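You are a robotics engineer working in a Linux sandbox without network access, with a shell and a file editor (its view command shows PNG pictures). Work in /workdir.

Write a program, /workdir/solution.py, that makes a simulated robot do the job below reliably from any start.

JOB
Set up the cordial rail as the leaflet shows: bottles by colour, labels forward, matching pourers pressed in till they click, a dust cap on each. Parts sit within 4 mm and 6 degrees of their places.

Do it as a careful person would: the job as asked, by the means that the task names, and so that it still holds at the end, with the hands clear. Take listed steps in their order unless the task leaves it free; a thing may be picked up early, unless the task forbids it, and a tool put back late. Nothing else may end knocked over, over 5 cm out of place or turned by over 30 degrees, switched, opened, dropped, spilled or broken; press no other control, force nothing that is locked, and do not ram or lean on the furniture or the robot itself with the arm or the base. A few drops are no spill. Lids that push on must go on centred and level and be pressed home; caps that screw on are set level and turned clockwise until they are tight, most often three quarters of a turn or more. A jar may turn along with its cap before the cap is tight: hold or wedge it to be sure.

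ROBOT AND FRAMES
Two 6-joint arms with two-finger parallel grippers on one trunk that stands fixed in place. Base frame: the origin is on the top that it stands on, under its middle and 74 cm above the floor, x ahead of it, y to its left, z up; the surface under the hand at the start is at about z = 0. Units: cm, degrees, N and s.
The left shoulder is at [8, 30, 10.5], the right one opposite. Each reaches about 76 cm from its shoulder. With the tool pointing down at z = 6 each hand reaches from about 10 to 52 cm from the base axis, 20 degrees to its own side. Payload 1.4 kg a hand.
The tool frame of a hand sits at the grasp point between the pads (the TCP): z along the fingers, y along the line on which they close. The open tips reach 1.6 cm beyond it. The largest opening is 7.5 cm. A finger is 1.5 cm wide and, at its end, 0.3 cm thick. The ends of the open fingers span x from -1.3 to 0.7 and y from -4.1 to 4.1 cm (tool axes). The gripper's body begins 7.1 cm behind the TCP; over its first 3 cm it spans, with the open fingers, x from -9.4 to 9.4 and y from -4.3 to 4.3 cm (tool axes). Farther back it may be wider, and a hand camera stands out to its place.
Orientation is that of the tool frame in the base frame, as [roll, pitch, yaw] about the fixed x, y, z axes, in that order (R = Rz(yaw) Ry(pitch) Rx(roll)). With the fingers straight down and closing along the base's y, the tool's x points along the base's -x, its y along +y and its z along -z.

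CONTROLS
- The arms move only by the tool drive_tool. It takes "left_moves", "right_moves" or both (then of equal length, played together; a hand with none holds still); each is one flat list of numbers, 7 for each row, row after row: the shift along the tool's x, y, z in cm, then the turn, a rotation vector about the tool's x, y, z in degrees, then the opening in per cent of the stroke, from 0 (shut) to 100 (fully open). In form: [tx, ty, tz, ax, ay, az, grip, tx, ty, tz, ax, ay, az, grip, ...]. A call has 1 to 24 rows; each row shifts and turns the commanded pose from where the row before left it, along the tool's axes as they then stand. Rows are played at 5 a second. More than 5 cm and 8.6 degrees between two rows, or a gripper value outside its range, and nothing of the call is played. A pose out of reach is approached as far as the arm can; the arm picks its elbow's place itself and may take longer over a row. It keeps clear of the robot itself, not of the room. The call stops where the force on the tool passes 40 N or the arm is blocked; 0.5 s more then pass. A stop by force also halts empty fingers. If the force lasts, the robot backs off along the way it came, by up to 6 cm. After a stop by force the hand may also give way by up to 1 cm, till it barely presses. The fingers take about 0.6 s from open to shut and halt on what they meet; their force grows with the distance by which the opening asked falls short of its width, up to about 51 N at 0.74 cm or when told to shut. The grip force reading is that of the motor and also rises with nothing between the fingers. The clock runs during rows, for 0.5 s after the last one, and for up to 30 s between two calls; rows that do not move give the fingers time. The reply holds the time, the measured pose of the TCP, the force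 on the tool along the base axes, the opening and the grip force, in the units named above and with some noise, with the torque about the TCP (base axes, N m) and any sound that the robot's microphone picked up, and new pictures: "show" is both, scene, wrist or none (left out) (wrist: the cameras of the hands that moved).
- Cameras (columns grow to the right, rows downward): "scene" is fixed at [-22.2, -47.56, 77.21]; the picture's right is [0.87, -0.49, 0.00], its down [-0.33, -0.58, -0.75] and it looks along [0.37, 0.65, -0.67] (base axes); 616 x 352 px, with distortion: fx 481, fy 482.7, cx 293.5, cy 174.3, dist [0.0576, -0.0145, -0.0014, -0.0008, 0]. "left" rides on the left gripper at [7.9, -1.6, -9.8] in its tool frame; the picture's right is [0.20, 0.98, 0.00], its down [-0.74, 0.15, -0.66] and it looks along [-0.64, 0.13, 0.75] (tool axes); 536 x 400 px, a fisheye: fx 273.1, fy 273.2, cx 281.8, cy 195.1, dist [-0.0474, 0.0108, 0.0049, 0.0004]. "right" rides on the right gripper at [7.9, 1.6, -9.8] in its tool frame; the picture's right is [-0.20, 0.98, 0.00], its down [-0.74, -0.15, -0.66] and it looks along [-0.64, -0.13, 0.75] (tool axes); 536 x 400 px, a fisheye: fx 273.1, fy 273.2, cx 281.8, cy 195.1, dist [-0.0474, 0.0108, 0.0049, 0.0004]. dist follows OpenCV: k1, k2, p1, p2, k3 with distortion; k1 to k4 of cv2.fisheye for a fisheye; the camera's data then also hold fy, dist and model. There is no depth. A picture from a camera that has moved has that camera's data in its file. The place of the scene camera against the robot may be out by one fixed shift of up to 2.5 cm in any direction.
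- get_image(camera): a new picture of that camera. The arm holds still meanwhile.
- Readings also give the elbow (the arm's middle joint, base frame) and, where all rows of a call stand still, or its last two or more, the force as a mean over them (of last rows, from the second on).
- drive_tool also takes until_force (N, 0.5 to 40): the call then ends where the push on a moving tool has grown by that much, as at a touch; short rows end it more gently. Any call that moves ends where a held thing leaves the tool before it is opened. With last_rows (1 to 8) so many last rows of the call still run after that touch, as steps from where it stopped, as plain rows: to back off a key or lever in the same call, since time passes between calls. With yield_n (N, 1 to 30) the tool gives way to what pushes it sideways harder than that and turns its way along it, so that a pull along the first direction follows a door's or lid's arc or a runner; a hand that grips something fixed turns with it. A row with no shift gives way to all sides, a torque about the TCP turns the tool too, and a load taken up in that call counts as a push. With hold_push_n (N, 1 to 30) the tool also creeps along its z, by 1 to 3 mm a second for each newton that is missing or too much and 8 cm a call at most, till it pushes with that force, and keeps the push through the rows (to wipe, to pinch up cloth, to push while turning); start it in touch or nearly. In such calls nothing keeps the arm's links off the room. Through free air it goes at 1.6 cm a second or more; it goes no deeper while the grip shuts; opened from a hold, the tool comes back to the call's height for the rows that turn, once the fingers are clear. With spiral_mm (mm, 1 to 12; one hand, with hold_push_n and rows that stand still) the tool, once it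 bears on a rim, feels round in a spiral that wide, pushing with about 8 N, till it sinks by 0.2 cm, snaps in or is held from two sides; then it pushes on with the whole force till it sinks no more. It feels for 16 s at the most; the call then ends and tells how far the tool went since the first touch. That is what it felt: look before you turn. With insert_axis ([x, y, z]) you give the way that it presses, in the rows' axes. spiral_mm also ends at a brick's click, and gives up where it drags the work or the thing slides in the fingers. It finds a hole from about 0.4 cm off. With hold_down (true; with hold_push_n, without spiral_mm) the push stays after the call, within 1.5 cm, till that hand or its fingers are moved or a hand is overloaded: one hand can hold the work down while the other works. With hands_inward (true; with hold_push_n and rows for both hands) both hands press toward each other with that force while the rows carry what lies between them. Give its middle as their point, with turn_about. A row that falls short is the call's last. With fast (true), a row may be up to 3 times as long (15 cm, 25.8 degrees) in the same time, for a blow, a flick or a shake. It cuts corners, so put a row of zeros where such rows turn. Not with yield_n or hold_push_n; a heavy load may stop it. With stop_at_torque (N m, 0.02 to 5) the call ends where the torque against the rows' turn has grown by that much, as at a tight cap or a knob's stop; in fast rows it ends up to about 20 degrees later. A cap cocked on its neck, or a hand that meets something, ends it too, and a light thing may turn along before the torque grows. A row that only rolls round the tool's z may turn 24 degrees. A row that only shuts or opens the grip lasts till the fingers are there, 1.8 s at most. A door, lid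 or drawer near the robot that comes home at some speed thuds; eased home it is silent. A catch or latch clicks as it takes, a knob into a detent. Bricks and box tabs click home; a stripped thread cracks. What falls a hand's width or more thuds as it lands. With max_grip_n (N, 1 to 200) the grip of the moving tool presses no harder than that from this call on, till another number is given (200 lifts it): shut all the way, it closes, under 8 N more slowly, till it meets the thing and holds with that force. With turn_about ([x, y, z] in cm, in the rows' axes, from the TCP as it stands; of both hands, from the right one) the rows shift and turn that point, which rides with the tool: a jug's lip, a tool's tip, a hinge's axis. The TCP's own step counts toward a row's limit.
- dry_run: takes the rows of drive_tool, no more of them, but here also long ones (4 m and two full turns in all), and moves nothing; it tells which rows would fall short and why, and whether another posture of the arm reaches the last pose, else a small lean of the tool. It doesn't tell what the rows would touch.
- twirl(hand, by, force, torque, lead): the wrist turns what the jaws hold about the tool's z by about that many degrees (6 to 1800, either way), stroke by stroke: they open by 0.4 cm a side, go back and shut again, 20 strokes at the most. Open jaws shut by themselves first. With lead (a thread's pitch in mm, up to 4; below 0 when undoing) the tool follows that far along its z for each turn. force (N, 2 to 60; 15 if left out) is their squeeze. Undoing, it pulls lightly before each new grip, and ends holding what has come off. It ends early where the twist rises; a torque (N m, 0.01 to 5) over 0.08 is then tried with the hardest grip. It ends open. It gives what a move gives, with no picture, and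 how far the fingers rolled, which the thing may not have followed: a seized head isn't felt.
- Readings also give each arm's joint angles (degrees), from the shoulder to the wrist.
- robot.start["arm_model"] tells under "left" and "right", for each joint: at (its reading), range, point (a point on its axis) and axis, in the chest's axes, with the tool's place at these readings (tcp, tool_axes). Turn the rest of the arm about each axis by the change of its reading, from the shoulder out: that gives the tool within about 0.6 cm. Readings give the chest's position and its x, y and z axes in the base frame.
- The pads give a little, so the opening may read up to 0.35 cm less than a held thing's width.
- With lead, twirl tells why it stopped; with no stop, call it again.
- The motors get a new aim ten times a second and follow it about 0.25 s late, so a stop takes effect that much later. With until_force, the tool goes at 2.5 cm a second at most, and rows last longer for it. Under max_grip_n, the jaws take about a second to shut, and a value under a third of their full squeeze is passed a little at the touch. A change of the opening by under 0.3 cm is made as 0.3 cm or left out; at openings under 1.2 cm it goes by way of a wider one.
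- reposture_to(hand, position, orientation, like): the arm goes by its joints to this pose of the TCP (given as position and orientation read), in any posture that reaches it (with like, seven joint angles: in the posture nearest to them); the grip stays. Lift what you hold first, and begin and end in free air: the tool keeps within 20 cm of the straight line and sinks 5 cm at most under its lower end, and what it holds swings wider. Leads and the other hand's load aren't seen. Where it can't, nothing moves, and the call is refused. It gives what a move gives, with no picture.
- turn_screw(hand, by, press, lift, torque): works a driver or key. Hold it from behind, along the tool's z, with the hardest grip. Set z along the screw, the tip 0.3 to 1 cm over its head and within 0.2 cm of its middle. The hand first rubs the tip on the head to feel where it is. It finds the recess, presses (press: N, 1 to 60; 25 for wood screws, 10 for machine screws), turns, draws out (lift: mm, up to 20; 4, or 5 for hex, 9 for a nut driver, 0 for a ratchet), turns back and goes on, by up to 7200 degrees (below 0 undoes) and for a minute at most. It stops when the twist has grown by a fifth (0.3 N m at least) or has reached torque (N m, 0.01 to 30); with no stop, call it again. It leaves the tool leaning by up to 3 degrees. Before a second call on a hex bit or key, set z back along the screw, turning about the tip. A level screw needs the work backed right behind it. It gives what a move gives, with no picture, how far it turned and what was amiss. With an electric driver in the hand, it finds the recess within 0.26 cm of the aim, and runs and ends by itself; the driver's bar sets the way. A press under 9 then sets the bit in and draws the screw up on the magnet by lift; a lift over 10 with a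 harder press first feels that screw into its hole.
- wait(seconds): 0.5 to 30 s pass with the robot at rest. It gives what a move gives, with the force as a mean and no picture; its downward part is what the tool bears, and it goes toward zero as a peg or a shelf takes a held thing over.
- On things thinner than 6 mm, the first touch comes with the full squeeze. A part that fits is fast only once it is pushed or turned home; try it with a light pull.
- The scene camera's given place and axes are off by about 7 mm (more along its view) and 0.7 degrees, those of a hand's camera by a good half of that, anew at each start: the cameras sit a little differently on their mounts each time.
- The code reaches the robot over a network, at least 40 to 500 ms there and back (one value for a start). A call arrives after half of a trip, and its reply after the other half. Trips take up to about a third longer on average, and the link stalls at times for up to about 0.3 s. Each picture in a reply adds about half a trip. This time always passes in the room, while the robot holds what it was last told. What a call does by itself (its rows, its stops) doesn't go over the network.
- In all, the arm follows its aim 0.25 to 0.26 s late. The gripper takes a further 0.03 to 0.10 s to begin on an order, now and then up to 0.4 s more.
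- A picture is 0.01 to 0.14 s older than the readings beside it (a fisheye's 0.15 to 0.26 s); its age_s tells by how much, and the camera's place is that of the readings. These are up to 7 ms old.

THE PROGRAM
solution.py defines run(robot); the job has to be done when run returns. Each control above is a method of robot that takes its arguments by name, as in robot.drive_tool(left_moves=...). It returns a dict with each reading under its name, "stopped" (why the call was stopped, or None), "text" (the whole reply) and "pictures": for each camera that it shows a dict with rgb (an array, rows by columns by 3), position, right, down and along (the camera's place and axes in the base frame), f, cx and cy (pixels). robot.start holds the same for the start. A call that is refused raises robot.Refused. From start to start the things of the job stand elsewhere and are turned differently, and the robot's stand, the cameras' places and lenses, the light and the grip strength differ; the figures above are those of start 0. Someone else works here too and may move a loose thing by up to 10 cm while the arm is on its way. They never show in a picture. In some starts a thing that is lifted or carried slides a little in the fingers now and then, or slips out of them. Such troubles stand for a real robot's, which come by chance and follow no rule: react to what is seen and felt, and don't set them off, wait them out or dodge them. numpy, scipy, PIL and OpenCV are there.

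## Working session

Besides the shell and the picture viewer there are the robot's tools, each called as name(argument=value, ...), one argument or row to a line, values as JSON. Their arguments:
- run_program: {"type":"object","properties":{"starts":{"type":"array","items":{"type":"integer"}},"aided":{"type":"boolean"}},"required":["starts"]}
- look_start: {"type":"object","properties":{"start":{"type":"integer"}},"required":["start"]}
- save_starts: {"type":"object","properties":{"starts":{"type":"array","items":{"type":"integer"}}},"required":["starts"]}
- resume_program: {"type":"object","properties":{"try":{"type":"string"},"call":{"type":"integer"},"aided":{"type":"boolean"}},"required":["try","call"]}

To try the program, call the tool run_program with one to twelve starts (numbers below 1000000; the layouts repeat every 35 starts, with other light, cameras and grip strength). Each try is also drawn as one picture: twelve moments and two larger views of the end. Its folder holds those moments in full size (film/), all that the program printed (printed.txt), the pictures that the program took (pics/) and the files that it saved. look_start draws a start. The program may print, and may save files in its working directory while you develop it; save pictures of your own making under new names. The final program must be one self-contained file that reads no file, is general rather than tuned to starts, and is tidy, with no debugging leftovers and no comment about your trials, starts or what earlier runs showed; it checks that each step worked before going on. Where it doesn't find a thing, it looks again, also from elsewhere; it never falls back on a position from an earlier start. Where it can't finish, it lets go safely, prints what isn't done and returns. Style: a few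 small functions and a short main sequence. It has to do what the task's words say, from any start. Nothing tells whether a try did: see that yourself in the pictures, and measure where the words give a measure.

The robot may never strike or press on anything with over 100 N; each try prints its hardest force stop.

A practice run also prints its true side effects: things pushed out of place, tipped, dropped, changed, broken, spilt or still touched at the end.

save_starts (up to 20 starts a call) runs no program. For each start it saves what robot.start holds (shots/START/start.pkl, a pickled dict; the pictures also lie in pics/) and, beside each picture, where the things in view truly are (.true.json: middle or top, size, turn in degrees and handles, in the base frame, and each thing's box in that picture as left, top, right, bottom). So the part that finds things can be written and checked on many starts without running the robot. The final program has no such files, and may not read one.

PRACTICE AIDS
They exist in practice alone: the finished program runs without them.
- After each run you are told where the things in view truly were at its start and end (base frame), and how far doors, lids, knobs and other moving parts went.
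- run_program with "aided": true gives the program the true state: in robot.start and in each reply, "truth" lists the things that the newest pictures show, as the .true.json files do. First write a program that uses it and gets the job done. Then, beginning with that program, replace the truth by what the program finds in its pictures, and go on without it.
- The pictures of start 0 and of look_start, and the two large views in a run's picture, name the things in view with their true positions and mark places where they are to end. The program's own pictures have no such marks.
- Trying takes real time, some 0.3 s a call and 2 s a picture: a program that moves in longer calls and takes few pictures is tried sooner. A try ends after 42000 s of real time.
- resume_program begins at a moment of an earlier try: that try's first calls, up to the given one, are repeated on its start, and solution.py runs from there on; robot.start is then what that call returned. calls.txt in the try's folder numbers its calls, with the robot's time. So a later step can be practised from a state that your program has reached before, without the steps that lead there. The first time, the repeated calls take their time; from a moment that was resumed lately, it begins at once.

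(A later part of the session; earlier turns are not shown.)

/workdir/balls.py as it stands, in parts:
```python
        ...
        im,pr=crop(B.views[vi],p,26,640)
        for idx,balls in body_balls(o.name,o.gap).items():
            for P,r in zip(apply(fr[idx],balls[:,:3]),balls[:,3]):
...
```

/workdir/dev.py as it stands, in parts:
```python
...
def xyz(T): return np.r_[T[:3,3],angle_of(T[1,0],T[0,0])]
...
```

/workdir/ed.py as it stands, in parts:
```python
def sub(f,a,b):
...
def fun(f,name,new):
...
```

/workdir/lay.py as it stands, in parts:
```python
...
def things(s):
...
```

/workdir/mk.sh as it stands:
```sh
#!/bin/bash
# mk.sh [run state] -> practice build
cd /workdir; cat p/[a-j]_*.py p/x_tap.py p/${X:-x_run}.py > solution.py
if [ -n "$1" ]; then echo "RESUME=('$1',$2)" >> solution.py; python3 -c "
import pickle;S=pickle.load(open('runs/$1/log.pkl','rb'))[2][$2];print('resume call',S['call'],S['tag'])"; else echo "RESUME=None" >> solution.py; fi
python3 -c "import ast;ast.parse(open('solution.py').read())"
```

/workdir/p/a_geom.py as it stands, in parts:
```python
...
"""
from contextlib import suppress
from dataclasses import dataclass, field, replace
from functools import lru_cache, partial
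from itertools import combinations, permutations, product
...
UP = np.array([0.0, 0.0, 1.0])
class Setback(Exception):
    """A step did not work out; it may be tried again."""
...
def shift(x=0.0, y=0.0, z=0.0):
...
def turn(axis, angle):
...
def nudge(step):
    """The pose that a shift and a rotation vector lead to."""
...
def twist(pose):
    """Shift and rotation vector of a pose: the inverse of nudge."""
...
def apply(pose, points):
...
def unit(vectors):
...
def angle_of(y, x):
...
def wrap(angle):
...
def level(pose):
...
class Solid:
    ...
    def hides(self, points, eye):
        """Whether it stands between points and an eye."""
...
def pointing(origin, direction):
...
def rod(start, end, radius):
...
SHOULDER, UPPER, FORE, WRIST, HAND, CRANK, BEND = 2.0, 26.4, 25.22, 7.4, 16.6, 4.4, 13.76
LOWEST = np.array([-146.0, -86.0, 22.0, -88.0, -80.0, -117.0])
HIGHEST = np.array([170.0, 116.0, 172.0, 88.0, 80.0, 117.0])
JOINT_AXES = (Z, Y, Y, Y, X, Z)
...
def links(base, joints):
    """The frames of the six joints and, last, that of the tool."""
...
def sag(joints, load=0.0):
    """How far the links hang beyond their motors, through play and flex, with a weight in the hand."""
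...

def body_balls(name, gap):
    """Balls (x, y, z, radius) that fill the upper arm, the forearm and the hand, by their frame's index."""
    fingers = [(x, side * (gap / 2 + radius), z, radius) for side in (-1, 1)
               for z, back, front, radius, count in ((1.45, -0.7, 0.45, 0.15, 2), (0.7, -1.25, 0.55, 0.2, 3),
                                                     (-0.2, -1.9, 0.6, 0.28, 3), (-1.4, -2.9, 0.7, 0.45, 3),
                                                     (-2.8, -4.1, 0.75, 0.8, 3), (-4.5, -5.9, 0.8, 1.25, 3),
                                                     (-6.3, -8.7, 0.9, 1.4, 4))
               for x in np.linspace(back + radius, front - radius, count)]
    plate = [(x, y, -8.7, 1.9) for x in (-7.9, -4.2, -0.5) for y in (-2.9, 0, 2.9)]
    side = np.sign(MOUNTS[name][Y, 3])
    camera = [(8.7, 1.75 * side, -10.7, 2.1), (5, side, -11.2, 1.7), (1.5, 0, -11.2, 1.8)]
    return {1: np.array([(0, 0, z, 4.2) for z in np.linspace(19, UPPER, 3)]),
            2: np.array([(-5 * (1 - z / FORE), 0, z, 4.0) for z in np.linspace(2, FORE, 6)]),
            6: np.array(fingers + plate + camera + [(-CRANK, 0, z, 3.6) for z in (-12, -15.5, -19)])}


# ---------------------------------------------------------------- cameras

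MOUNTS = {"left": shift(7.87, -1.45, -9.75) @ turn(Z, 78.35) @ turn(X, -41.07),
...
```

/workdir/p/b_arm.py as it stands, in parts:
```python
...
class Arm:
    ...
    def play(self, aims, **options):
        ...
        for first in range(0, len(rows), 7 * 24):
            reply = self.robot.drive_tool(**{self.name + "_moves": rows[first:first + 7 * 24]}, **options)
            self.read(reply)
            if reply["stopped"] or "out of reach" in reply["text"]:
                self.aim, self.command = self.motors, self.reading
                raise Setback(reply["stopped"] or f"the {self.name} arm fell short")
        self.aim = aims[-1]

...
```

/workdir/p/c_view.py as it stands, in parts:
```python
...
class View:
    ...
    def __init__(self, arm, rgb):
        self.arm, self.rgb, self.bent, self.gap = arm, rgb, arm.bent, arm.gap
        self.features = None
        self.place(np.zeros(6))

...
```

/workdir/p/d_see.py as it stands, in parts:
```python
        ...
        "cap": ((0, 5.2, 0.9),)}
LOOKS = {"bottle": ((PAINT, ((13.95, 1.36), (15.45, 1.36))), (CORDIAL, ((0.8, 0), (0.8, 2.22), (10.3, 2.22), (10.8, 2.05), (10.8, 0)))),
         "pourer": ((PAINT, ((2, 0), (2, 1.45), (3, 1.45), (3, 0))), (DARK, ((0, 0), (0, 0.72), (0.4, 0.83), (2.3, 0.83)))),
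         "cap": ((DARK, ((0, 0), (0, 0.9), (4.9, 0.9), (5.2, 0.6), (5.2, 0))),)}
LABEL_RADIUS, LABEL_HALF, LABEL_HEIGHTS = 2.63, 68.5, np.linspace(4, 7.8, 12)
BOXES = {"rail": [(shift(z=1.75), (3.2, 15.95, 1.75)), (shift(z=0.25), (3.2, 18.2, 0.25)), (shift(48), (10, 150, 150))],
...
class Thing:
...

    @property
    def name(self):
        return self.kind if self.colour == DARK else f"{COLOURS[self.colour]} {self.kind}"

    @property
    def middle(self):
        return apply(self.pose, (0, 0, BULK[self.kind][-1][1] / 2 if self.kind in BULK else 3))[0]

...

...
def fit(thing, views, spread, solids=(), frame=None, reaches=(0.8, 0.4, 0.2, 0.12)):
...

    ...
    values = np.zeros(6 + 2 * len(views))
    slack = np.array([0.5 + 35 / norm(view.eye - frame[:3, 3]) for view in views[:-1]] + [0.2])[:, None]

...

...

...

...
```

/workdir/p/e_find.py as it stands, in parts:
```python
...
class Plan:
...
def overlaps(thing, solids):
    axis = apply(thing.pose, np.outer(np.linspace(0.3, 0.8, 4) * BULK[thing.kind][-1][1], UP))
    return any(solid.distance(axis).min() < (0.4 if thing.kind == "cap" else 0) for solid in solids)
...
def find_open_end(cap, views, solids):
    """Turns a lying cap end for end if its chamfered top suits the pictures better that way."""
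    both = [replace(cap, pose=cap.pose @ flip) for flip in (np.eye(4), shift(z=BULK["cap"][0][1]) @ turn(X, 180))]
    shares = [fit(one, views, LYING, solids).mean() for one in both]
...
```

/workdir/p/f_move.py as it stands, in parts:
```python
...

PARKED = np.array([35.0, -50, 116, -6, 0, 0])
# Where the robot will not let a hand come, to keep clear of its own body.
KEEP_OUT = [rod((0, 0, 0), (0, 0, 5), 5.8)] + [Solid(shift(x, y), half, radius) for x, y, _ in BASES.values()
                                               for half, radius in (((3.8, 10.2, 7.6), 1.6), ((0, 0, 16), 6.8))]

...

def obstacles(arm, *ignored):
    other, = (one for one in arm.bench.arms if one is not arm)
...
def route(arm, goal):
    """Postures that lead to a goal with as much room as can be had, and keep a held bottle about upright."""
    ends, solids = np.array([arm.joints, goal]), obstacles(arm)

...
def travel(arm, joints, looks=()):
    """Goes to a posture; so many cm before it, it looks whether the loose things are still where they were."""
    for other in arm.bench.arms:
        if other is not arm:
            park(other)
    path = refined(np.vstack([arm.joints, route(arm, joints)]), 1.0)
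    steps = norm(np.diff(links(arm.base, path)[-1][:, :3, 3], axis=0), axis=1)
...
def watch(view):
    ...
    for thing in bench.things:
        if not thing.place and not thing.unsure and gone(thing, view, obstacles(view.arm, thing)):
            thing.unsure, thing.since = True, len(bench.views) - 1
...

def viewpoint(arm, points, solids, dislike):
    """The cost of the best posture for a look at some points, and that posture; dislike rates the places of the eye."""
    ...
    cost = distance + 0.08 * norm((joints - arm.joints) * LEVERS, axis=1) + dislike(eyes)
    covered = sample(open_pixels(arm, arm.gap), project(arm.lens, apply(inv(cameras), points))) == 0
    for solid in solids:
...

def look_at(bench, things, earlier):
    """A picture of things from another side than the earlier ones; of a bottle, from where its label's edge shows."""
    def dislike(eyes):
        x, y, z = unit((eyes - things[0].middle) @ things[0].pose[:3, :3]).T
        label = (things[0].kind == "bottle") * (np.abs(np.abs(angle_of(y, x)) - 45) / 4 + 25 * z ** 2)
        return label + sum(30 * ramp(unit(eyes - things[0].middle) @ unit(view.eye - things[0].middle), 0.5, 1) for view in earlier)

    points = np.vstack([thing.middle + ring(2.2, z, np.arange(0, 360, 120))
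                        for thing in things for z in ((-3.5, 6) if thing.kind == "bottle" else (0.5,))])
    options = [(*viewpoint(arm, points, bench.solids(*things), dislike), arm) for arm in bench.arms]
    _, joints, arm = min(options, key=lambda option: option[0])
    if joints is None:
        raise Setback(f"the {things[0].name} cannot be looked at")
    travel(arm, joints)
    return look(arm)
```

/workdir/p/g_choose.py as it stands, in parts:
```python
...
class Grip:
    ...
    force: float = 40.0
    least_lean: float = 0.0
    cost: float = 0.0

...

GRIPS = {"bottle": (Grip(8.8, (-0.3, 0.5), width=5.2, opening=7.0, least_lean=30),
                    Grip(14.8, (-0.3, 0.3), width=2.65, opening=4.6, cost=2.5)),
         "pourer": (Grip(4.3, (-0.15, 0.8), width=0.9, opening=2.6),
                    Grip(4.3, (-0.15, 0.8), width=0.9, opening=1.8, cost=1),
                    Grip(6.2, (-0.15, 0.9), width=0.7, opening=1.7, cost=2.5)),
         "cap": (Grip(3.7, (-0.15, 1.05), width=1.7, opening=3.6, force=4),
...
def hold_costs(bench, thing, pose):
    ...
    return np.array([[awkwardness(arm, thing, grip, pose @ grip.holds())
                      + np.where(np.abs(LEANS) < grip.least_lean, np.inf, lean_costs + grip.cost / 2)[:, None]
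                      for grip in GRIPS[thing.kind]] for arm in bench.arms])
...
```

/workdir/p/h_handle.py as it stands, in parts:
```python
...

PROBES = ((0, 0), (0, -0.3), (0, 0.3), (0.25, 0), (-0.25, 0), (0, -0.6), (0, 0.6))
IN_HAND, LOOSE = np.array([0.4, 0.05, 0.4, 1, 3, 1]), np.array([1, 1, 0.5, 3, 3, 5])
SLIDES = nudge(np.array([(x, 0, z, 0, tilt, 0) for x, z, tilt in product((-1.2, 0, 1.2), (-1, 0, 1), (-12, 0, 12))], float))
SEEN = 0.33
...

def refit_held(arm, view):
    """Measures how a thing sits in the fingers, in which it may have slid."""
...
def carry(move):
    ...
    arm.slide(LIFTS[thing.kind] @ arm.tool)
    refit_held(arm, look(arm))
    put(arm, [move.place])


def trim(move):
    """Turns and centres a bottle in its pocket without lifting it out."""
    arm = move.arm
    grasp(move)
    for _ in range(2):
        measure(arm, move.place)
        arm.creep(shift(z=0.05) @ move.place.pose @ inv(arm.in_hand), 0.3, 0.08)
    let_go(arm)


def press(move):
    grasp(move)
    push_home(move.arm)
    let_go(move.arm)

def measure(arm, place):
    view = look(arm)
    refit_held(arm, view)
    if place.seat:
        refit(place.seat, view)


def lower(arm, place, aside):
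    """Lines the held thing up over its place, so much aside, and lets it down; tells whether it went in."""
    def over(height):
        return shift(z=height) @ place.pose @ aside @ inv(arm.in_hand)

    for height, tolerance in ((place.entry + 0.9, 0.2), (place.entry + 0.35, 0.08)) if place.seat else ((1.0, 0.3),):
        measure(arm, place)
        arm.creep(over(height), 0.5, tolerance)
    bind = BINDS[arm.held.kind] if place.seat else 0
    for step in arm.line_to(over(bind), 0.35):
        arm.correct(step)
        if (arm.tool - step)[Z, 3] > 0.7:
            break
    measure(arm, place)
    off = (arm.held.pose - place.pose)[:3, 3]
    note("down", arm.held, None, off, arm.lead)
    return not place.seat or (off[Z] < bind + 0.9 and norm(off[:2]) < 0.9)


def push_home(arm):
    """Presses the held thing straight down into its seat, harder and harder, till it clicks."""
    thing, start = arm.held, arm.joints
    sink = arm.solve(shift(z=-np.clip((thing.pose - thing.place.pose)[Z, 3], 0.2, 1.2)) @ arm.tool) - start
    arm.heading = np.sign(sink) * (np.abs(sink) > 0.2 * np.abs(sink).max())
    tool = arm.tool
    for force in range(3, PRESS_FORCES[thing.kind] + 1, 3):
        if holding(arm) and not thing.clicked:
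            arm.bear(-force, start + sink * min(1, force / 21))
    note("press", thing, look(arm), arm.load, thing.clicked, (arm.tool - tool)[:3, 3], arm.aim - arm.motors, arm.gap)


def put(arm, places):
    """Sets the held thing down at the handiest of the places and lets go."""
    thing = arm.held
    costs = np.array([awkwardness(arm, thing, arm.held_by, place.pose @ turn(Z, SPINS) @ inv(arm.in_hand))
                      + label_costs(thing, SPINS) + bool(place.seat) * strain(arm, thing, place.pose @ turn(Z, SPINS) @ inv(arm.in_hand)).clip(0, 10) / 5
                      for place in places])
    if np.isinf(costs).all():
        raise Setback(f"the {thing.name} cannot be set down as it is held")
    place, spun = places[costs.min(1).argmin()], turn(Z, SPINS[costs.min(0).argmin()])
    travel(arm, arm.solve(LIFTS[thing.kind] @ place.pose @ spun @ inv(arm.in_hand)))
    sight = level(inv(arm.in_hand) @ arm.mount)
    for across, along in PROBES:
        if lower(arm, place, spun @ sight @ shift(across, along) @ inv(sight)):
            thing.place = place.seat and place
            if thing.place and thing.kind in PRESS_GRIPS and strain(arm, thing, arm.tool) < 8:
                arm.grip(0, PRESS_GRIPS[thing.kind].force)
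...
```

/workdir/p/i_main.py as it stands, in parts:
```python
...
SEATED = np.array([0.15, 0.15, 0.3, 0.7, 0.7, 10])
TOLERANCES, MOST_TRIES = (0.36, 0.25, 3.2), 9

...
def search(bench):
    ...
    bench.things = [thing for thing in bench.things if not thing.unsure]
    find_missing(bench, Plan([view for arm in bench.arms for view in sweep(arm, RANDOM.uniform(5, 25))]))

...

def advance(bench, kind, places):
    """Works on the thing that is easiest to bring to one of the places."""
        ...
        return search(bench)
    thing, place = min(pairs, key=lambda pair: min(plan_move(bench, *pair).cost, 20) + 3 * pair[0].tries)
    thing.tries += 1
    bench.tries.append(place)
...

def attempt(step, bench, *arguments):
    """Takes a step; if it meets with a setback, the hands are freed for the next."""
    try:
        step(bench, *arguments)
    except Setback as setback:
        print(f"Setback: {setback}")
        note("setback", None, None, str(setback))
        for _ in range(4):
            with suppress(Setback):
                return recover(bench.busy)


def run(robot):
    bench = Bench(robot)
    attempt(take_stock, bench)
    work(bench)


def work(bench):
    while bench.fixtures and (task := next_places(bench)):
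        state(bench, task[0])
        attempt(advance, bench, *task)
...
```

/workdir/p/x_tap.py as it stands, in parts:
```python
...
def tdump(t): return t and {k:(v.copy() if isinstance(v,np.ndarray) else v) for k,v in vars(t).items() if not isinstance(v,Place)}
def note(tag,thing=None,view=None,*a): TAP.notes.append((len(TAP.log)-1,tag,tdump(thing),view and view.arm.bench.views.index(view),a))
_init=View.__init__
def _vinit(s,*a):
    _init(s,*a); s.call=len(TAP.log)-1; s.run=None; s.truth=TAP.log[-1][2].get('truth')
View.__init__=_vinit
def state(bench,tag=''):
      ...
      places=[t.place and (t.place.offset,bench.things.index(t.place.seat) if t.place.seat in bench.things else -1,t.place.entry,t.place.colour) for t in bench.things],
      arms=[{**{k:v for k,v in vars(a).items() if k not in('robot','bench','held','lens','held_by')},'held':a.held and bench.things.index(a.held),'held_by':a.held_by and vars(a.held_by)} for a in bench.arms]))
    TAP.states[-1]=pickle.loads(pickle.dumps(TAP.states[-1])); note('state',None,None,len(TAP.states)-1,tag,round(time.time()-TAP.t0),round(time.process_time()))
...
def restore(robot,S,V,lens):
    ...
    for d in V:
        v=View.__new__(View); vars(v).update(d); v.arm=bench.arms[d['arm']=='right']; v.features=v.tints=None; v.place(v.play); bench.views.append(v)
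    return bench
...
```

View /workdir/tmp/m.png

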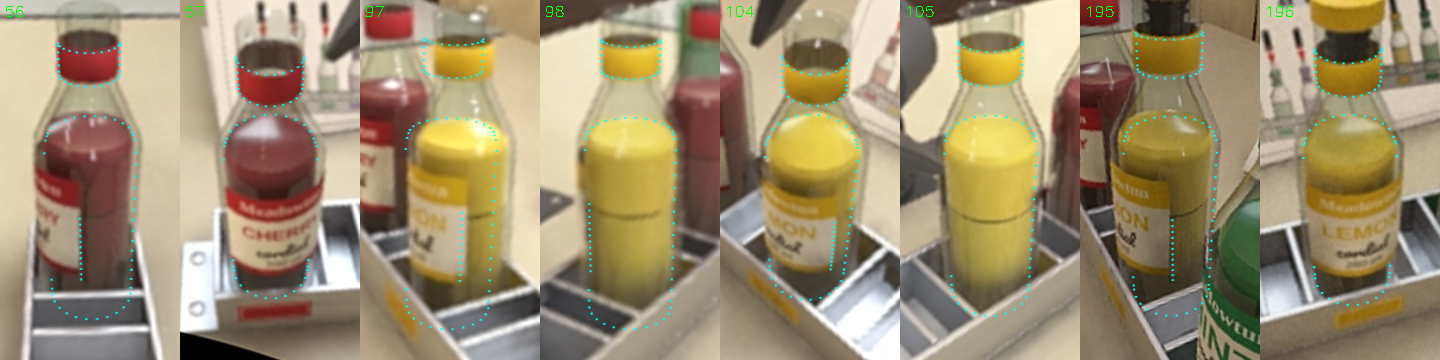

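```bash
cd /workdir && export OMP_NUM_THREADS=1; cp -r p p_ctx5; cat > tmp/e.py <<'E'
exec(open('/workdir/ed.py').read())
sub('a_geom','from contextlib import suppress\n','from contextlib import suppress\nfrom copy import copy\n')
sub('a_geom','[-146.0, -86.0, 22.0, -88.0,','[-144.0, -86.0, 22.0, -86.0,')
sub('a_geom','[170.0, 116.0, 172.0, 88.0,','[170.0, 116.0, 172.0, 86.0,')
fun('a_geom','body_balls','''
def body_balls(name, gap):
    """Balls (x, y, z, radius) that fill the upper arm, the forearm, the wrist and the hand, by their frame's index."""
    fingers = [(x, side * (gap / 2 + radius), z, radius) for side in (-1, 1)
               for z, back, front, radius, count in ((1.45, -0.7, 0.45, 0.15, 2), (0.7, -1.25, 0.55, 0.2, 3),
                                                     (-0.2, -1.9, 0.6, 0.28, 3), (-1.4, -2.9, 0.7, 0.45, 3),
                                                     (-2.8, -4.1, 0.75, 0.8, 3), (-4.5, -6.1, 0.9, 1.3, 3),
                                                     (-6.3, -9.0, 1.1, 1.5, 4))
               for x in np.linspace(back + radius, front - radius, count)]
    plate = [(x, y, -8.7, 2.2) for x in (-7.9, -4.2, -0.5) for y in (-2.9, 0, 2.9)]
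    side = np.sign(MOUNTS[name][Y, 3])
    camera = [(8.7, 1.75 * side, -10.7, 2.4), (5, side, -11.2, 1.9), (1.5, 0, -11.2, 1.9)]
    return {1: np.array([(0, 0, z, 4.2) for z in np.linspace(19, UPPER, 3)]),
            2: np.array([(-4.5 * (1 - z / FORE), 0, z, 4.3) for z in np.linspace(2, FORE, 6)]),
            3: np.array([(-6.6, 0, WRIST, 4.3), (-5, 0, 4, 3.5)]),
            6: np.array(fingers + plate + camera + [(-CRANK, 0, z, 3.8) for z in (-12, -15.5, -19)])}
''')
# arm
sub('b_arm','''    @property
    def bent(self):''','''    @property
    def other(self):
        return self.bench.arms[self is self.bench.arms[0]]

    @property
    def bent(self):''')
sub('b_arm','''            reply = self.robot.drive_tool(**{self.name + "_moves": rows[first:first + 7 * 24]}, **options)
''','''            try:
                reply = self.robot.drive_tool(**{self.name + "_moves": rows[first:first + 7 * 24]}, **options)
            except self.robot.Refused as refusal:
                raise Setback(str(refusal)) from refusal
''')
# view
fun('c_view','open_pixels','''
def hand_pixels(lens, hand, gap):
    """Marks the pixels that a hand covers, given its pose in the camera's frame."""
    mask = np.zeros(lens["rgb"].shape[:2], np.uint8)
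    parts = [(FINGER + (0, gap / 2, 0)) * (1, side, 1) for side in (-1, 1)]
    for corners in parts + [np.array(list(product((-9.4, 0.5), (-5, 5), (-6.3, -14))))]:
        points = np.vstack([np.linspace(a, b, 5) for a, b in combinations(corners, 2)])
        cv2.fillConvexPoly(mask, cv2.convexHull(project(lens, apply(hand, points)).round().astype(np.int32)), 1)
    return cv2.dilate(mask, np.ones((7, 7), np.uint8))


def open_pixels(arm, gap):
    """Marks the pixels of a hand's camera that neither the hand nor the rim of the lens covers."""
    own = hand_pixels(arm.lens, inv(arm.mount), gap)
    return cv2.circle(0 * own, (round(arm.lens["cx"]), round(arm.lens["cy"])), round(1.02 * arm.lens["f"]), 1, -1) & ~own
''')
sub('c_view','        self.features = None\n','        self.features, self.exact = None, False\n')
# see
sub('d_see','((13.95, 1.36), (15.45, 1.36))','((13.85, 1.36), (15.35, 1.36))')
sub('d_see','2.63, 68.5,','2.63, 69.5,')
sub('d_see','''    slack = np.array([0.5 + 35 / norm(view.eye - frame[:3, 3]) for view in views[:-1]] + [0.2])[:, None]''',
 '''    slack = np.array([[0.2 if view.exact or view is views[-1] else 0.5 + 35 / norm(view.eye - frame[:3, 3])] for view in views])''')
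open('p/d_see.py','a').write('''

def aligned(view, thing, solids):
    """A copy of a picture, shifted so that it shows a thing exactly where that is taken to be."""
    seen, view = replace(thing), copy(view)
    fit(seen, [view], (0.3, 0.3, 0.05, 0.01, 0.01, 0.01), solids, pointing(thing.middle, view.eye - thing.middle))
    view.pose = thing.pose @ inv(seen.pose) @ view.pose
    view.eye, view.exact = view.pose[:3, 3], True
    return view
''')
# move
sub('f_move','rod((0, 0, 0), (0, 0, 5), 5.8)','rod((0, 0, 0), (0, 0, 5), 5.3)')
sub('f_move','(((3.8, 10.2, 7.6), 1.6), ((0, 0, 16), 6.8))','(((3.8, 10.2, 7.1), 1.1), ((0, 0, 15.5), 6.2))')
fun('f_move','obstacles','''
def limbs(arm, joints):
    """Solids round an arm in a posture, and round what it carries."""
    frames = links(arm.base, joints)
    shoulder, elbow, wrist = (frame[:3, 3] for frame in frames[1:4])
    palm, fingers, camera = apply(frames[6], ((-CRANK, 0, -6), (-1, 0, -1.5), (10, 0, -11)))
    return ([rod(shoulder, elbow, 6), rod(elbow, wrist, 7), rod(wrist, palm, 8), rod(palm, fingers, 3.5), rod(palm, camera, 3.5)]
            + [solid for thing in arm.bench.things if thing.base is arm.held for solid in thing.solids()])


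def obstacles(bench, *ignored):
    doubts = [rod(thing.middle * (1, 1, -4), thing.middle * (1, 1, 2), 9) for thing in bench.things if thing.unsure]
    return KEEP_OUT + doubts + bench.solids(*ignored)
''')
sub('f_move','np.array([arm.joints, goal]), obstacles(arm)','np.array([arm.joints, goal]), obstacles(arm.bench) + limbs(arm.other, arm.other.joints)')
sub('f_move','obstacles(view.arm, thing)','obstacles(bench, thing) + limbs(view.arm.other, view.arm.other.joints)')
sub('f_move','''    for other in arm.bench.arms:
        if other is not arm:
            park(other)
''','''    if not arm.other.held:
        park(arm.other)
''')
fun('f_move','viewpoint','''
def viewpoint(arm, things, dislike):
    """The cost of the best posture for a look at some things, and that posture; dislike rates the directions to the eye."""
    axes = np.vstack([apply(thing.pose, np.outer(np.linspace(-0.5, thing.length, 4), UP)) for thing in things])
    points, mask = np.vstack(axes[:, None] + ring(2.2, 0, np.arange(0, 360, 120))), open_pixels(arm, arm.gap)
    other = limbs(arm.other, arm.other.joints if arm.other.held else mirrored(arm.other, PARKED))
    best = RANDOM.uniform(LOWEST, HIGHEST, (250, 6))
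    for spread in (40, 15, 8, 4):
        joints = np.vstack([best, RANDOM.normal(best.repeat(100, 0), spread)])
        joints = joints[arm.leeway(joints) > 4]
        cameras = links(arm.base, joints)[-1] @ arm.mount
        eyes, sights = cameras[:, :3, 3], cameras[:, :3, 3] - axes.mean(0)
        cost = (np.abs(norm(sights, axis=1) - 20) + 0.06 * norm((joints - arm.joints) * LEVERS, axis=1) + dislike(unit(sights))
                + 80 * (1 + (unit(sights) * (cameras[:, :3, :3] @ CLEAR_SIGHT)).sum(1)))
        few = cost.argsort()[:300]
        covered = sample(mask, project(arm.lens, apply(inv(cameras[few]), points))) == 0
        for solid in arm.bench.solids(*things) + other[:5]:
            covered |= solid.hides(points, eyes[few, None])
        room = clearance(arm, joints[few], obstacles(arm.bench) + other, arm.gap)
        cost = cost[few] + 80 * covered.mean(1) + 100 * (4 - room).clip(0)
        best = joints[few[cost.argsort()[:30]]]
    return cost.min(), best[0]
''')
fun('f_move','look_at','''
def look_at(bench, things, earlier):
    """A free hand's picture of things, across the earlier ones; of a bottle, from where an edge of its label shows."""
    def dislike(sights):
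        cost = 60 * (sights[:, Z] - (0.45 if things[0].middle[Z] > 7 else 0.75)) ** 2
        if things[0].kind == "bottle":
            x, y, _ = (sights @ things[0].pose[:3, :3]).T
            cost += np.abs(np.abs(angle_of(y, x)) - 52) / 3
        return cost + sum(30 * (unit(sights[:, :2]) @ unit((view.eye - things[0].middle)[:2])) ** 2 for view in earlier[-1:])

    options = [(*viewpoint(arm, things, dislike), arm) for arm in bench.arms if not arm.held]
    cost, joints, arm = min(options, key=lambda option: option[0])
    if cost > 250:
        raise Setback(f"the {things[0].name} cannot be looked at")
    travel(arm, joints)
    return look(arm)
''')
sub('f_move','PARKED = np.array([35.0, -50, 116, -6, 0, 0])\n','PARKED = np.array([35.0, -50, 116, -6, 0, 0])\nCLEAR_SIGHT = unit(np.array([0, -0.35, 1]))\n')
sub('d_see','''    @property
    def middle(self):
        return apply(self.pose, (0, 0, BULK[self.kind][-1][1] / 2 if self.kind in BULK else 3))[0]''','''    @property
    def length(self):
        return BULK[self.kind][-1][1] if self.kind in BULK else 6.0

    @property
    def middle(self):
        return apply(self.pose, self.length / 2 * UP)[0]''')
sub('e_find','BULK[thing.kind][-1][1], UP','thing.length, UP')
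sub('e_find','shift(z=BULK["cap"][0][1])','shift(z=cap.length)')
# choose
sub('g_choose','    least_lean: float = 0.0\n','    barred: tuple = (0, 0)  # the leans, from one round to the other, at which the hand would meet the thing\n')
sub('g_choose','least_lean=30','barred=(-25, 25)')
sub('g_choose','''width=0.9, opening=2.6),
                    Grip(4.3, (-0.15, 0.8), width=0.9, opening=1.8, cost=1),
                    Grip(6.2, (-0.15, 0.9), width=0.7, opening=1.7, cost=2.5)),''','''width=0.9, opening=2.6, barred=(105, 305)),
                    Grip(4.3, (-0.15, 0.8), width=0.9, opening=1.8, barred=(105, 305), cost=1),
                    Grip(6.0, (-0.15, 0.9), width=0.7, opening=1.7, barred=(125, 255), cost=2.5)),''')
sub('g_choose','np.abs(LEANS) < grip.least_lean','(LEANS - grip.barred[0]) % 360 < np.diff(grip.barred)')
# handle
sub('h_handle','PROBES = ((0, 0), (0, -0.3), (0, 0.3), (0.25, 0), (-0.25, 0), (0, -0.6), (0, 0.6))','PROBES = ((0, 0), (0, 0), (0, -0.25), (0, 0.25), (0.25, 0), (-0.25, 0))')
sub('h_handle','SLIDES = nudge(np.array([(x, 0, z, 0, tilt, 0) for x, z, tilt in product((-1.2, 0, 1.2), (-1, 0, 1), (-12, 0, 12))], float))',
 'SLIDES = [shift(x, 0, z) @ turn(Y, tilt) for x, z, tilt in product(*[np.linspace(-1.2, 1.2, 5)] * 2, range(-90, 91, 9))]')
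fun('h_handle','refit_held','''
def refit_held(arm, views):
    """Measures how a thing sits in the fingers, in which it may have slid; a cap is oval in their squeeze."""
    def slid(slide):
        return replace(arm.held, pose=arm.tool @ slide @ arm.in_hand @ oval)

    def fitted(thing):
        if thing.kind == "bottle":
            locate(thing, views, (0.3, 0.3, 0.3, 1, 1, 8), solids, thing.pose @ shift(z=8))
        return fit(thing, views, IN_HAND, solids, arm.tool), thing.pose @ inv(oval)

    if not holding(arm):
        raise Setback(f"the {arm.held.name} has slipped out")
    squeeze, closing = (arm.held.kind == "cap") * (1 - arm.gap / 1.8), turn(Z, angle_of(*arm.in_hand[Y, 1::-1]))
    oval, solids = closing @ np.diag((1 - squeeze, 1 + squeeze, 1, 1)) @ inv(closing), arm.bench.solids()
    shares, pose = fitted(slid(np.eye(4)))
    if shares.min() < 0.45:
        likely = sorted(map(slid, SLIDES), key=lambda thing: -likeness(thing, views, solids))[:8]
        shares, pose = max([(shares + 0.05, pose), *map(fitted, likely)], key=lambda pair: pair[0].sum())
        note("slid", replace(arm.held, pose=pose), views[-1], shares)
    arm.held.pose, arm.in_hand = pose, inv(arm.tool) @ pose
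    for view in views:
        note("held" if view is views[-1] else "side", replace(arm.held, pose=pose @ oval), view, shares, arm.gap)
    return shares.mean() > SEEN
''')
sub('h_handle','    refit_held(arm, look(arm))\n','    refit_held(arm, [look(arm)])\n')
fun('h_handle','trim','''
def trim(move):
    """Turns and centres a bottle in its pocket without lifting it out."""
    arm = move.arm
    grasp(move)
    look_at(arm.bench, [arm.held], [look(arm)])
    for _ in range(2):
        if measure(arm, move.place):
            arm.creep(shift(z=0.1) @ move.place.pose @ inv(arm.in_hand), 0.3, 0.08)
    let_go(arm)
''')
fun('h_handle','measure','''
def measure(arm, place):
    """Measures the held thing, and any seat for it, which the other hand sees from the side; tells whether that worked."""
    if not place.seat:
        return refit_held(arm, [look(arm)])
    side, own = look(arm.other), look(arm)
    side.open &= ~hand_pixels(arm.other.lens, inv(side.pose) @ arm.tool, arm.gap)
    refit(place.seat, own)
    note("seat", place.seat, side)
    return refit_held(arm, [aligned(side, place.seat, arm.bench.solids(place.seat) + arm.held.solids()), own])


def hover(arm, places):
    """Brings the held thing over the handiest of the places; tells that place, and the thing's spin there."""
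    thing, tools = arm.held, np.array([place.pose @ turn(Z, SPINS) @ inv(arm.in_hand) for place in places])
    costs = awkwardness(arm, thing, arm.held_by, tools) + label_costs(thing, SPINS) + strain(arm, thing, tools).clip(0, 10) / 5
    if np.isinf(costs).all():
        raise Setback(f"the {thing.name} cannot be set down as it is held")
    best = np.unravel_index(costs.argmin(), costs.shape)
    place, spin = places[best[0]], turn(Z, SPINS[best[1]])
    travel(arm, arm.solve(LIFTS[thing.kind] @ tools[best]))
    if place.seat:
        look_at(arm.bench, [replace(thing, pose=place.pose @ spin), thing], [look(arm)])
    return place, spin
''')
fun('h_handle','lower','''
def lower(arm, place, aside):
    """Lines the held thing up over its place, so much aside, and lets it down; tells whether it went in."""
    def over(height):
        return shift(z=height) @ place.pose @ aside @ inv(arm.in_hand)

    for height, tolerance in ((place.entry + 0.9, 0.2), (place.entry + 0.35, 0.08)) if place.seat else ((1.0, 0.3),):
        unseen = not measure(arm, place) and place.seat
        if unseen or norm(twist(inv(arm.tool) @ over(height))[3:]) > 15:
            return False
        arm.creep(over(height), 0.5, tolerance)
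    bind = BINDS[arm.held.kind] if place.seat else 0
    for step in arm.line_to(over(bind), 0.35):
        arm.correct(step)
        if (arm.tool - step)[Z, 3] > 0.7:
            break
    seen = measure(arm, place)
    off = (arm.held.pose - place.pose)[:3, 3]
    note("down", arm.held, None, off, arm.lead)
    return not place.seat or (seen and off[Z] < bind + 0.9 and norm(off[:2]) < 0.7 and arm.held.pose[Z, Z] > 0.97)
''')
fun('h_handle','push_home','''
def push_home(arm):
    """Presses the held thing straight down into its seat, harder and harder, till it clicks or gives way."""
    thing, start = arm.held, arm.joints
    sink = arm.solve(shift(z=-np.clip((thing.pose - thing.place.pose)[Z, 3], 0.2, 1.2)) @ arm.tool) - start
    arm.heading = np.sign(sink) * (np.abs(sink) > 0.2 * np.abs(sink).max())
    for force in range(3, PRESS_FORCES[thing.kind] + 1, 3):
        off = (thing.pose - thing.place.pose)[:3, 3]
        if holding(arm) and not thing.clicked and off[Z] > -1 and norm(off[:2]) < 1.3:
            arm.bear(-force, start + sink * min(1, force / 21))
    note("press", thing, None, arm.load, thing.clicked, off, arm.aim - arm.motors, arm.gap)
''')
fun('h_handle','put','''
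def put(arm, places):
    """Sets the held thing down at one of the places, presses it home if that is a seat, and lets go."""
    thing = arm.held
    for probe in PROBES:
        place, spin = hover(arm, places)
        if lower(arm, place, shift(*probe) @ spin):
            thing.place = place.seat and place
            if thing.place and thing.kind in PRESS_GRIPS and strain(arm, thing, arm.tool) < 8:
                arm.grip(0, PRESS_GRIPS[thing.kind].force)
                push_home(arm)
            return let_go(arm)
        arm.slide(shift(z=max(0.3, (LIFTS[thing.kind] @ place.pose - thing.pose)[Z, 3])) @ arm.tool)
    raise Setback(f"the {thing.name} does not go in")
''')
fun('h_handle','recover','''
def recover(arm, drop):
    """Frees a hand after a setback: it backs off, and lets go of what it still carries so far over the table."""
    thing, arm.load = arm.held, max(arm.load, 0)
    if thing and (thing.place or not holding(arm)):
        arm.relax()
        arm.held, thing.since = None, len(arm.bench.views)
        if not thing.place:
            lose(arm.bench, thing)
        arm.grip(max(arm.gap + 1.8, arm.held_by.opening), 10)
    if clearance(arm, arm.joints[None], KEEP_OUT + arm.bench.solids(), arm.gap, arm.held, arm.in_hand) < 3:
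        back_off(arm)
    arm.take_command()
    if arm.held:
        put(arm, [Place(shift(z=drop) @ place.pose) for place in spare_places(arm.bench, thing, 60)])
''')
fun('h_handle','lose','''
def lose(bench, thing):
    """Takes a thing, and all that sat on it, to have fallen onto the table somewhere below."""
    thing.pose = shift(z=(not thing.upright) - thing.pose[Z, 3]) @ thing.pose
    thing.unsure, thing.place, thing.done = True, None, False
    for rider in bench.things:
        if rider.place and rider.place.seat is thing:
            lose(bench, rider)
''')
# main
sub('i_main','RANDOM.uniform(5, 25)','-RANDOM.uniform(5, 25)')
fun('i_main','inspect','''
def judge(bench, thing, views):
    """Measures a thing against its seat and marks whether it is as it should be; tells whether it is there at all."""
    seat, seated = thing.place.seat, replace(thing, pose=thing.place.pose)
    share = locate(seated, [aligned(view, seat, bench.solids(seat)) for view in views], SEATED, bench.solids(thing)).mean()
    note("inspect", seated, views[-1], share, np.array(misfit(seated)), wrap(angle_of(seated.pose[Y, X], seated.pose[X, X]) + 90))
    thing.done = share > 0.42 and np.less(misfit(seated), TOLERANCES).all() and (thing.kind != "pourer" or thing.clicked)
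    if share > 0.42:
        thing.pose = seated.pose
    return share > 0.42 or refit(thing, views[-1], LOOSE)


def inspect(bench, bottle):
    """Looks at a pocket from two sides, and again if something seems amiss, and judges the parts in it."""
    rail, stack, views = bench.fixtures["rail"], stack_of(bench, bottle), []
    for _ in range(2):
        for _ in range(2):
            views.append(look_at(bench, stack, views))
        fit(rail, views, (1, 1, 0.3, 0.01, 0.01, 0.3), bench.solids(rail), bottle.place.pose)
        missing = [thing for thing in stack if not judge(bench, thing, views)]
        if all(thing.done for thing in stack):
            break
    for thing in missing:
        lose(bench, thing)
''')
fun('i_main','attempt','''
def attempt(step, bench, *arguments):
    """Takes a step; if it meets with a setback, the hands are freed for the next."""
    try:
        step(bench, *arguments)
    except Setback as setback:
        print(f"Setback: {setback}")
        note("setback", None, None, str(setback))
        bench.busy.mishaps.append(bench.busy.tool)
        for drop in (0, 0, 0.7, 1.5, 2.5, 4):
            try:
                for arm in (bench.busy, bench.busy.other):
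                    recover(arm, drop)
                return
            except Setback as further:
                print(f"While freeing the hands: {further}")
''')
sub('i_main','''    while bench.fixtures and (task := next_places(bench)):
''','''    for _ in range(MOST_STEPS):
        if not (task := bench.fixtures and next_places(bench)):
            break
''')
sub('i_main','TOLERANCES, MOST_TRIES = (0.36, 0.25, 3.2), 9','TOLERANCES, MOST_TRIES, MOST_STEPS = (0.33, 0.28, 3.5), 9, 70')
sub('x_tap',"view and view.arm.bench.views.index(view),a))","view and view.index,a))")
sub('x_tap',"_init(s,*a); s.call","_init(s,*a); s.index=len(s.arm.bench.views); s.call")
sub('x_tap',"v.features=v.tints=None;","v.features=v.tints=None; v.exact=False; v.index=len(bench.views);")
sub('x_tap',"def note(tag,thing=None,view=None,*a): ","def note(tag,thing=None,view=None,*a):\n    if view and view.exact: thing=replace(thing,pose=view.arm.bench.views[view.index].pose@inv(view.pose)@thing.pose)\n    ")
sub('x_tap',"a.held and bench.things.index(a.held)","bench.things.index(a.held) if a.held in bench.things else None")
E
python3 tmp/e.py && ./mk.sh && python3 tmp/names.py | head; cat sim.py
```

```text
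unused __init__ {'TAP'}
unused strip {'s'}
undefined note {'TAP'}
undefined _vinit {'TAP'}
undefined state {'TAP'}
undefined save {'TAP'}
unused resumed {'notes'}
unused top {'sys', '_', '__getattr__'}
exec(open('/workdir/dev.py').read()); ALL()
from lay import things as truth0
def bench_of(s):
    log,notes,S,V,lens=load5('017_start2'); R=type('R',(),{})(); R.start=log[0][2]; R.Refused=Exception
    B=restore(Tap(R),S[0],[],lens); T=truth0(s); rail=None
    for f in sorted(glob.glob('runs/*/log.pkl'))[::-1]:
        r=f.split('/')[1]
        if int(r[:3])>=17 and int(r.split('start')[1])%35==s:
            l=load5(r)
            if l[2][0]['tag']=='stock' and l[2][0]['call']: 
                rail=mkthing(l[2][0]['fix'][0]); T+=[t for t in truth(l[0][:l[2][0]['call']]) if not any(u['name']==t['name'] and norm(np.subtract(u['centre'],t['centre']))<1 for u in T)]; break
    L=[t for t in T if t['name']=='leaflet']; H=[t for t in T if t['name']=='pourer holder'][0]
    if not L: return None
    L=L[0]; yaw=-45 if s in(3,5,9,11,14,15,16,21,26) else 0
    rail=rail or Thing('rail',shift(*L['centre'][:2])@turn(Z,yaw)@shift(-24,3),tags=(0,1,2,3))
    B.fixtures={'rail':rail,'holder':Thing('holder',shift(*H['centre'][:2])@turn(Z,H['yaw']+90)),'leaflet':Thing('leaflet',shift(*L['centre'][:2])@turn(Z,L['yaw']+90)@shift(-9.65))}
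    B.things=true_things(T)
    for a in B.arms: a.set_errors(np.zeros(15)); a.motors=mirrored(a,PARKED)
    B.s=s; return B
def go(arm,tool):
    for o in arm.bench.arms:
        if o is not arm: o.motors=mirrored(o,PARKED)
    q=arm.solve(tool)
    try: n=len(route(arm,q))
    except Setback: n='X'; pickle.dump((arm.name,arm.motors,q,arm.gap,arm.in_hand,arm.held and arm.bench.things.index(arm.held),[t.pose for t in arm.bench.things]),open(f'tmp/route{arm.bench.s}.pkl','wb'))
    arm.motors=q-sag(q); return str(n)
def lean(h): return round(180-angle_of(h[Z,X]*-1,h[Z,Z])%360)

def why(B,th,pose):
    out=[]
    for arm in B.arms:
        g=GRIPS[th.kind][-1]; T=pose@g.holds(); J=[joints_for(arm.base,t) for t in (T,T@BACK,LIFTS[th.kind]@T)]; ok=(np.min([arm.leeway(j) for j in J],0)>2)&(abs(T[...,2,1])<.52)
        if not ok.any(): out.append('unreach'); continue
        S=[('table',[]),('keep',KEEP_OUT),('robot',robot_solids())]+[(t.name,t.solids()) for t in [*B.fixtures.values(),*B.things] if t is not th]
        R=np.array([[clearance(arm,j[ok],s,g.opening)-sp for j,sp in zip(J,(0,.4,.4))] for _,s in S]); b=R.min((0,1)).argmax(); i,k=np.unravel_index(R[:,:,b].argmin(),R.shape[:2])
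        out.append(f'{S[i][0]}@{k}:{R[i,k,b]:.1f}')
    return '('+','.join(out)+')'
def job(s,routes=True):
    B=bench_of(s); t0=time.time(); out=f'{s}: '
    if not B: return
    rail=B.fixtures['rail']; seats={c:rail for c in range(4)}
    for k in BULK:
        P={c:{'bottle':Place(shift(0,POCKETS[c],.5)@turn(Z,180),rail,3),'pourer':Place(shift(z=15.5),seats[c],1),'cap':Place(shift(z=3),seats[c],4.6)}[k] for c in seats}
        todo=[t for t in B.things if t.kind==k and (k=='cap' or t.colour in P)]; seats={}
        for _ in range(12):
            if not todo or not P: break
            m,c=min(((plan_move(B,t,P[c]),c) for t in todo for c in P if k=='cap' or t.colour==c),key=lambda p:p[0].cost); th=m.thing
            m=plan_move(B,th,P[c],40); cost,arm,hold,place,g=m.cost,m.arm,m.hold,m.place,m.grip
            if cost==np.inf: out+=f' {k[0]}{c}INF!{th.middle}{why(B,th,th.pose)}{why(B,th,P[c].pose)}'; todo.remove(th); th.pose=P.pop(c).pose; seats[c]=th; continue
            w=why(B,th,th.pose) if hold_costs(B,th,th.pose).min()>6 else ''
            arm.gap=g.opening; r=go(arm,th.pose@hold@BACK); th.moves+=1
            q=arm.solve(LIFTS[th.kind]@th.pose@hold); arm.motors=q-sag(q); arm.held,arm.in_hand,arm.gap=th,inv(hold),g.width
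            sp=SPINS[(awkwardness(arm,th,g,place.pose@turn(Z,SPINS)@hold)+label_costs(th,SPINS)).argmin()]; th.pose=place.pose@turn(Z,sp)
            r+=go(arm,LIFTS[k]@th.pose@hold); arm.held=None; arm.gap=g.opening; q=arm.solve(th.pose@hold@BACK); arm.motors=q-sag(q)
            done=place is P[c] and (k!='bottle' or sp==0)
            if cost>7 or not done or 'X' in r: out+=f" {k[0]}{c}{arm.name[0].upper()}{lean(hold)}{chr(39)*GRIPS[k].index(g)}:{cost:.0f}"+w+('' if done else '>' if place is not P[c] else '~')+(' ROUTE'+r if 'X' in r else '')
            if done:
                todo.remove(th); seats[c]=th; del P[c]
                if k=='pourer':
                    m=plan_press(B,th); st=np.abs(spring(m.arm.solve(level(th.pose)@m.hold),-33)).max()
                    if st>17: out+=f' strain{st:.0f}'
        if todo: out+=f' LEFT{len(todo)}'
    print(out,f'[{time.time()-t0:.0f}s]',flush=True)
if __name__=='__main__':
  for s in map(int,sys.argv[1:]): job(s)
```

```bash
cd /workdir && export OMP_NUM_THREADS=1; python3 - <<'E'
s=open('sim.py').read(); s=s[:s.index('def job(')]+'''
def travel(arm,q,looks=()):
    if not arm.other.held: arm.other.motors=mirrored(arm.other,PARKED)
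    if ROUTES:
        try: route(arm,q)
        except Setback: print(' NOROUTE',end='')
    arm.motors=q-sag(q)
def look(arm): return type('V',(),dict(eye=(arm.tool@arm.mount)[:3,3],arm=arm))
ROUTES=int(os.environ.get('R',0)); LOOK=int(os.environ.get('L',0))
def geo(th,v): e=apply(inv(level(th.pose)@shift(z=th.length/2)),v.eye)[0]; return f'{v.arm.name[0]}{norm(e):.0f}/{angle_of(e[1],e[0]):.0f}/{np.degrees(np.arcsin(unit(e)[2])):.0f}'
def job(s):
    B=bench_of(s); t0=time.time(); out=f'{s}: '
    if not B: return
    for a in B.arms: a.mishaps=[]
    for k in BULK:
        P=places_for(B,k); todo=[t for t in B.things if t.kind==k]
        for _ in range(12):
            pairs=[(t,p) for t in todo for p in P if t.colour==p.colour]
            if not pairs: break
            th,p=min(pairs,key=lambda q:plan_move(B,*q).cost); c=(p.colour if k!='cap' else p.seat.colour)
            m=plan_move(B,th,p,40); cost,arm,hold,place,g=m.cost,m.arm,m.hold,m.place,m.grip
            if cost==np.inf: out+=f' {k[0]}{c}INF!{th.middle}{why(B,th,th.pose)}{why(B,th,p.pose)}'; todo.remove(th); th.pose=p.pose; th.place=p; P.remove(p); continue
            w=why(B,th,th.pose) if hold_costs(B,th,th.pose).min()>6 else ''
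            arm.gap=g.opening; travel(arm,arm.solve(th.pose@hold@BACK)); th.moves+=1
            q=arm.solve(LIFTS[th.kind]@th.pose@hold); arm.motors=q-sag(q); arm.held,arm.in_hand,arm.gap=th,inv(hold),g.width
            sp=SPINS[(awkwardness(arm,th,g,place.pose@turn(Z,SPINS)@hold)+label_costs(th,SPINS)).argmin()]; th.pose=LIFTS[k]@place.pose@turn(Z,sp)
            travel(arm,arm.solve(th.pose@hold))
            if LOOK and place.seat: own=look(arm); out+=f' [{k[0]} {geo(th,own)} {geo(th,look_at(B,[replace(th,pose=inv(LIFTS[k])@th.pose),th],[own]))}]'
            th.pose=inv(LIFTS[k])@th.pose; arm.held=None; arm.gap=g.opening; q=arm.solve(th.pose@hold@BACK); arm.motors=q-sag(q)
            done=place is p and (k!='bottle' or sp==0)
            if cost>8 or place is not p: out+=f" {k[0]}{c}{arm.name[0].upper()}{lean(hold)}{chr(39)*GRIPS[k].index(g)}:{cost:.0f}"+w+('' if done else '>' if place is not p else '~')
            if done: todo.remove(th); th.place=p; P.remove(p)
            if done and LOOK and k=='cap':
                V=[]
                for _ in range(2): V.append(look_at(B,stack_of(B,th.base),V)); out+=' i'+geo(th.base,V[-1])
        if todo: out+=f' LEFT{len(todo)}'
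    print(out,f'[{time.time()-t0:.0f}s]',flush=True)
if __name__=='__main__':
  for s in map(int,sys.argv[1:]): job(s)
'''
open('sim.py','w').write(s)
E
(R=1 L=1 python3 sim.py 0 2>&1 | tail -5 | cut -c1-900) & R=1 L=1 python3 sim.py 16 2>&1 | tail -5 | cut -c1-900; wait
```

```text
16:  [b l13/37/23 r27/96/10] [b l13/-23/14 r26/56/3] [b l13/76/-6 r28/142/13] [b l13/117/14 r25/-138/35] [b l16/77/35 r24/144/11] [p l14/-113/25 r20/-23/23] [p r13/171/-36 l19/81/23] [p l13/-170/-45 r24/-92/28] [p r13/171/-36 l19/83/20] [c l14/57/18 r19/153/20] ir25/52/42 il24/-45/41 [c l14/-13/18 r19/72/16] il26/53/49 il24/-35/38 [c l14/-113/18 r18/-41/15] il25/50/46 il28/-40/49 [c r12/169/-42 l19/73/18] c0R100':10 il24/52/42 il26/-46/43 [54s]
0:  [b l13/37/23 r24/114/3] [b l13/17/23 r20/90/24] [b l13/77/23 r18/149/25] [b r13/103/13 l28/-17/27] [b l13/107/24 r25/-144/35] b0L30:9~ b0L30:14> [b l17/47/42 r27/121/7] [p l13/-174/15 r21/-81/12] [p l13/-154/15 r27/-61/14] [p r13/161/-36 l19/66/21] [p r13/171/-35 l15/80/30] [c r14/-157/17 l18/98/40] ir25/52/42 il24/-50/41 [c r14/-137/8 l19/114/4] ir31/50/42 il25/-24/44 [c l14/176/18 r19/-120/9] il27/52/54 il22/-51/40 c1INF![ 15.3 -11.4   3.4](holder@0:2.2,holder@0:2.2)(unreach,yellow pourer@0:0.9) [72s]
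```

```bash
cd /workdir && export OMP_NUM_THREADS=1; sed -i 's/(0.45 if things\[0\].middle/(0.38 if things[0].middle/' p/f_move.py; cat > tmp/q.py <<'E'
__name__='x'; exec(open('/workdir/sim.py').read())
B=bench_of(0); print(xyz(B.fixtures['rail'].pose),B.fixtures['rail'].tags); print([(t.name,t.middle) for t in B.things if t.kind=='cap'])
for k in ('bottle','pourer'):
    for p in places_for(B,k):
        t=[t for t in B.things if (t.kind,t.colour)==(k,p.colour)][0]; t.pose=p.pose; t.place=p
for c in [t for t in B.things if t.kind=='cap']: h=hold_costs(B,c,c.pose); print(h.min((1,2,3)), why(B,c,c.pose))
for p in places_for(B,'cap'): print(p.pose[:3,3],hold_costs(B,c,p.pose).min((1,2,3)))
E
python3 tmp/q.py
```

```text
Traceback (most recent call last):
  File "/workdir/tmp/q.py", line 1, in <module>
    __name__='x'; exec(open('/workdir/sim.py').read())
                  ~~~~^^^^^^^^^^^^^^^^^^^^^^^^^^^^^^^^
  File "<string>", line 1, in <module>
  File "<string>", line 77, in ALL
  File "<string>", line 4, in use
  File "p/d_see.py", line 26, in <module>
    @dataclass(eq=False)
     ~~~~~~~~~^^^^^^^^^^
AttributeError: 'NoneType' object has no attribute '__dict__'. Did you mean: '__dir__'?
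```

```bash
cd /workdir && export OMP_NUM_THREADS=1; sed -i "s/__name__='x'; //" tmp/q.py; python3 tmp/q.py 2>&1 | tail -11
```

```text
[20.69 24.92 -0.09  0.23] (0, 1, 2, 3)
[('cap', array([ 6.5, 14.3,  2.6])), ('cap', array([ 15.3, -11.4,   3.4])), ('cap', array([ 1.1, 16.3,  2.6])), ('cap', array([  9.2, -12.3,   3.4]))]
[1.11 0.6 ] (keep@0:2.9,keep@0:3.0)
[1.14 1.06] (holder@0:2.2,holder@0:2.2)
[1.86 1.39] (keep@0:1.0,keep@0:0.9)
[0.64 0.8 ] (holder@0:3.5,holder@0:3.6)
[20.64 37.67 18.11] [3.11 4.26]
[20.68 29.17 18.11] [ inf 1.33]
[20.71 20.67 18.11] [2.23 0.98]
[20.75 12.17 18.11] [1.21 0.94]
```

```bash
cd /workdir && export OMP_NUM_THREADS=1; cat > tmp/e.py <<'E'
exec(open('/workdir/ed.py').read())
sub('i_main','''    thing, place = min(pairs, key=lambda pair: min(plan_move(bench, *pair).cost, 20) + 3 * pair[0].tries)
''','''    thing, place = min(pairs, key=lambda pair: reluctance(bench, *pair))
''')
sub('i_main','''def advance(''','''def reluctance(bench, thing, place):
    """Things that are easy to get at come first, and so do far places, which the arms reach over the nearer ones."""
    return min(plan_move(bench, thing, place).cost, 20) + 3 * thing.tries - 0.3 * norm(place.pose[:2, 3])


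def advance(''')
E
python3 tmp/e.py; sed -i 's/key=lambda q:plan_move(B,\*q).cost/key=lambda q:reluctance(B,*q)/' sim.py; ./mk.sh; (python3 sim.py $(seq 0 2 34) > tmp/s1.txt 2>&1 &) ; (python3 sim.py $(seq 1 2 33) > tmp/s2.txt 2>&1 &) ; sleep 1
```

```text
(no output)
```

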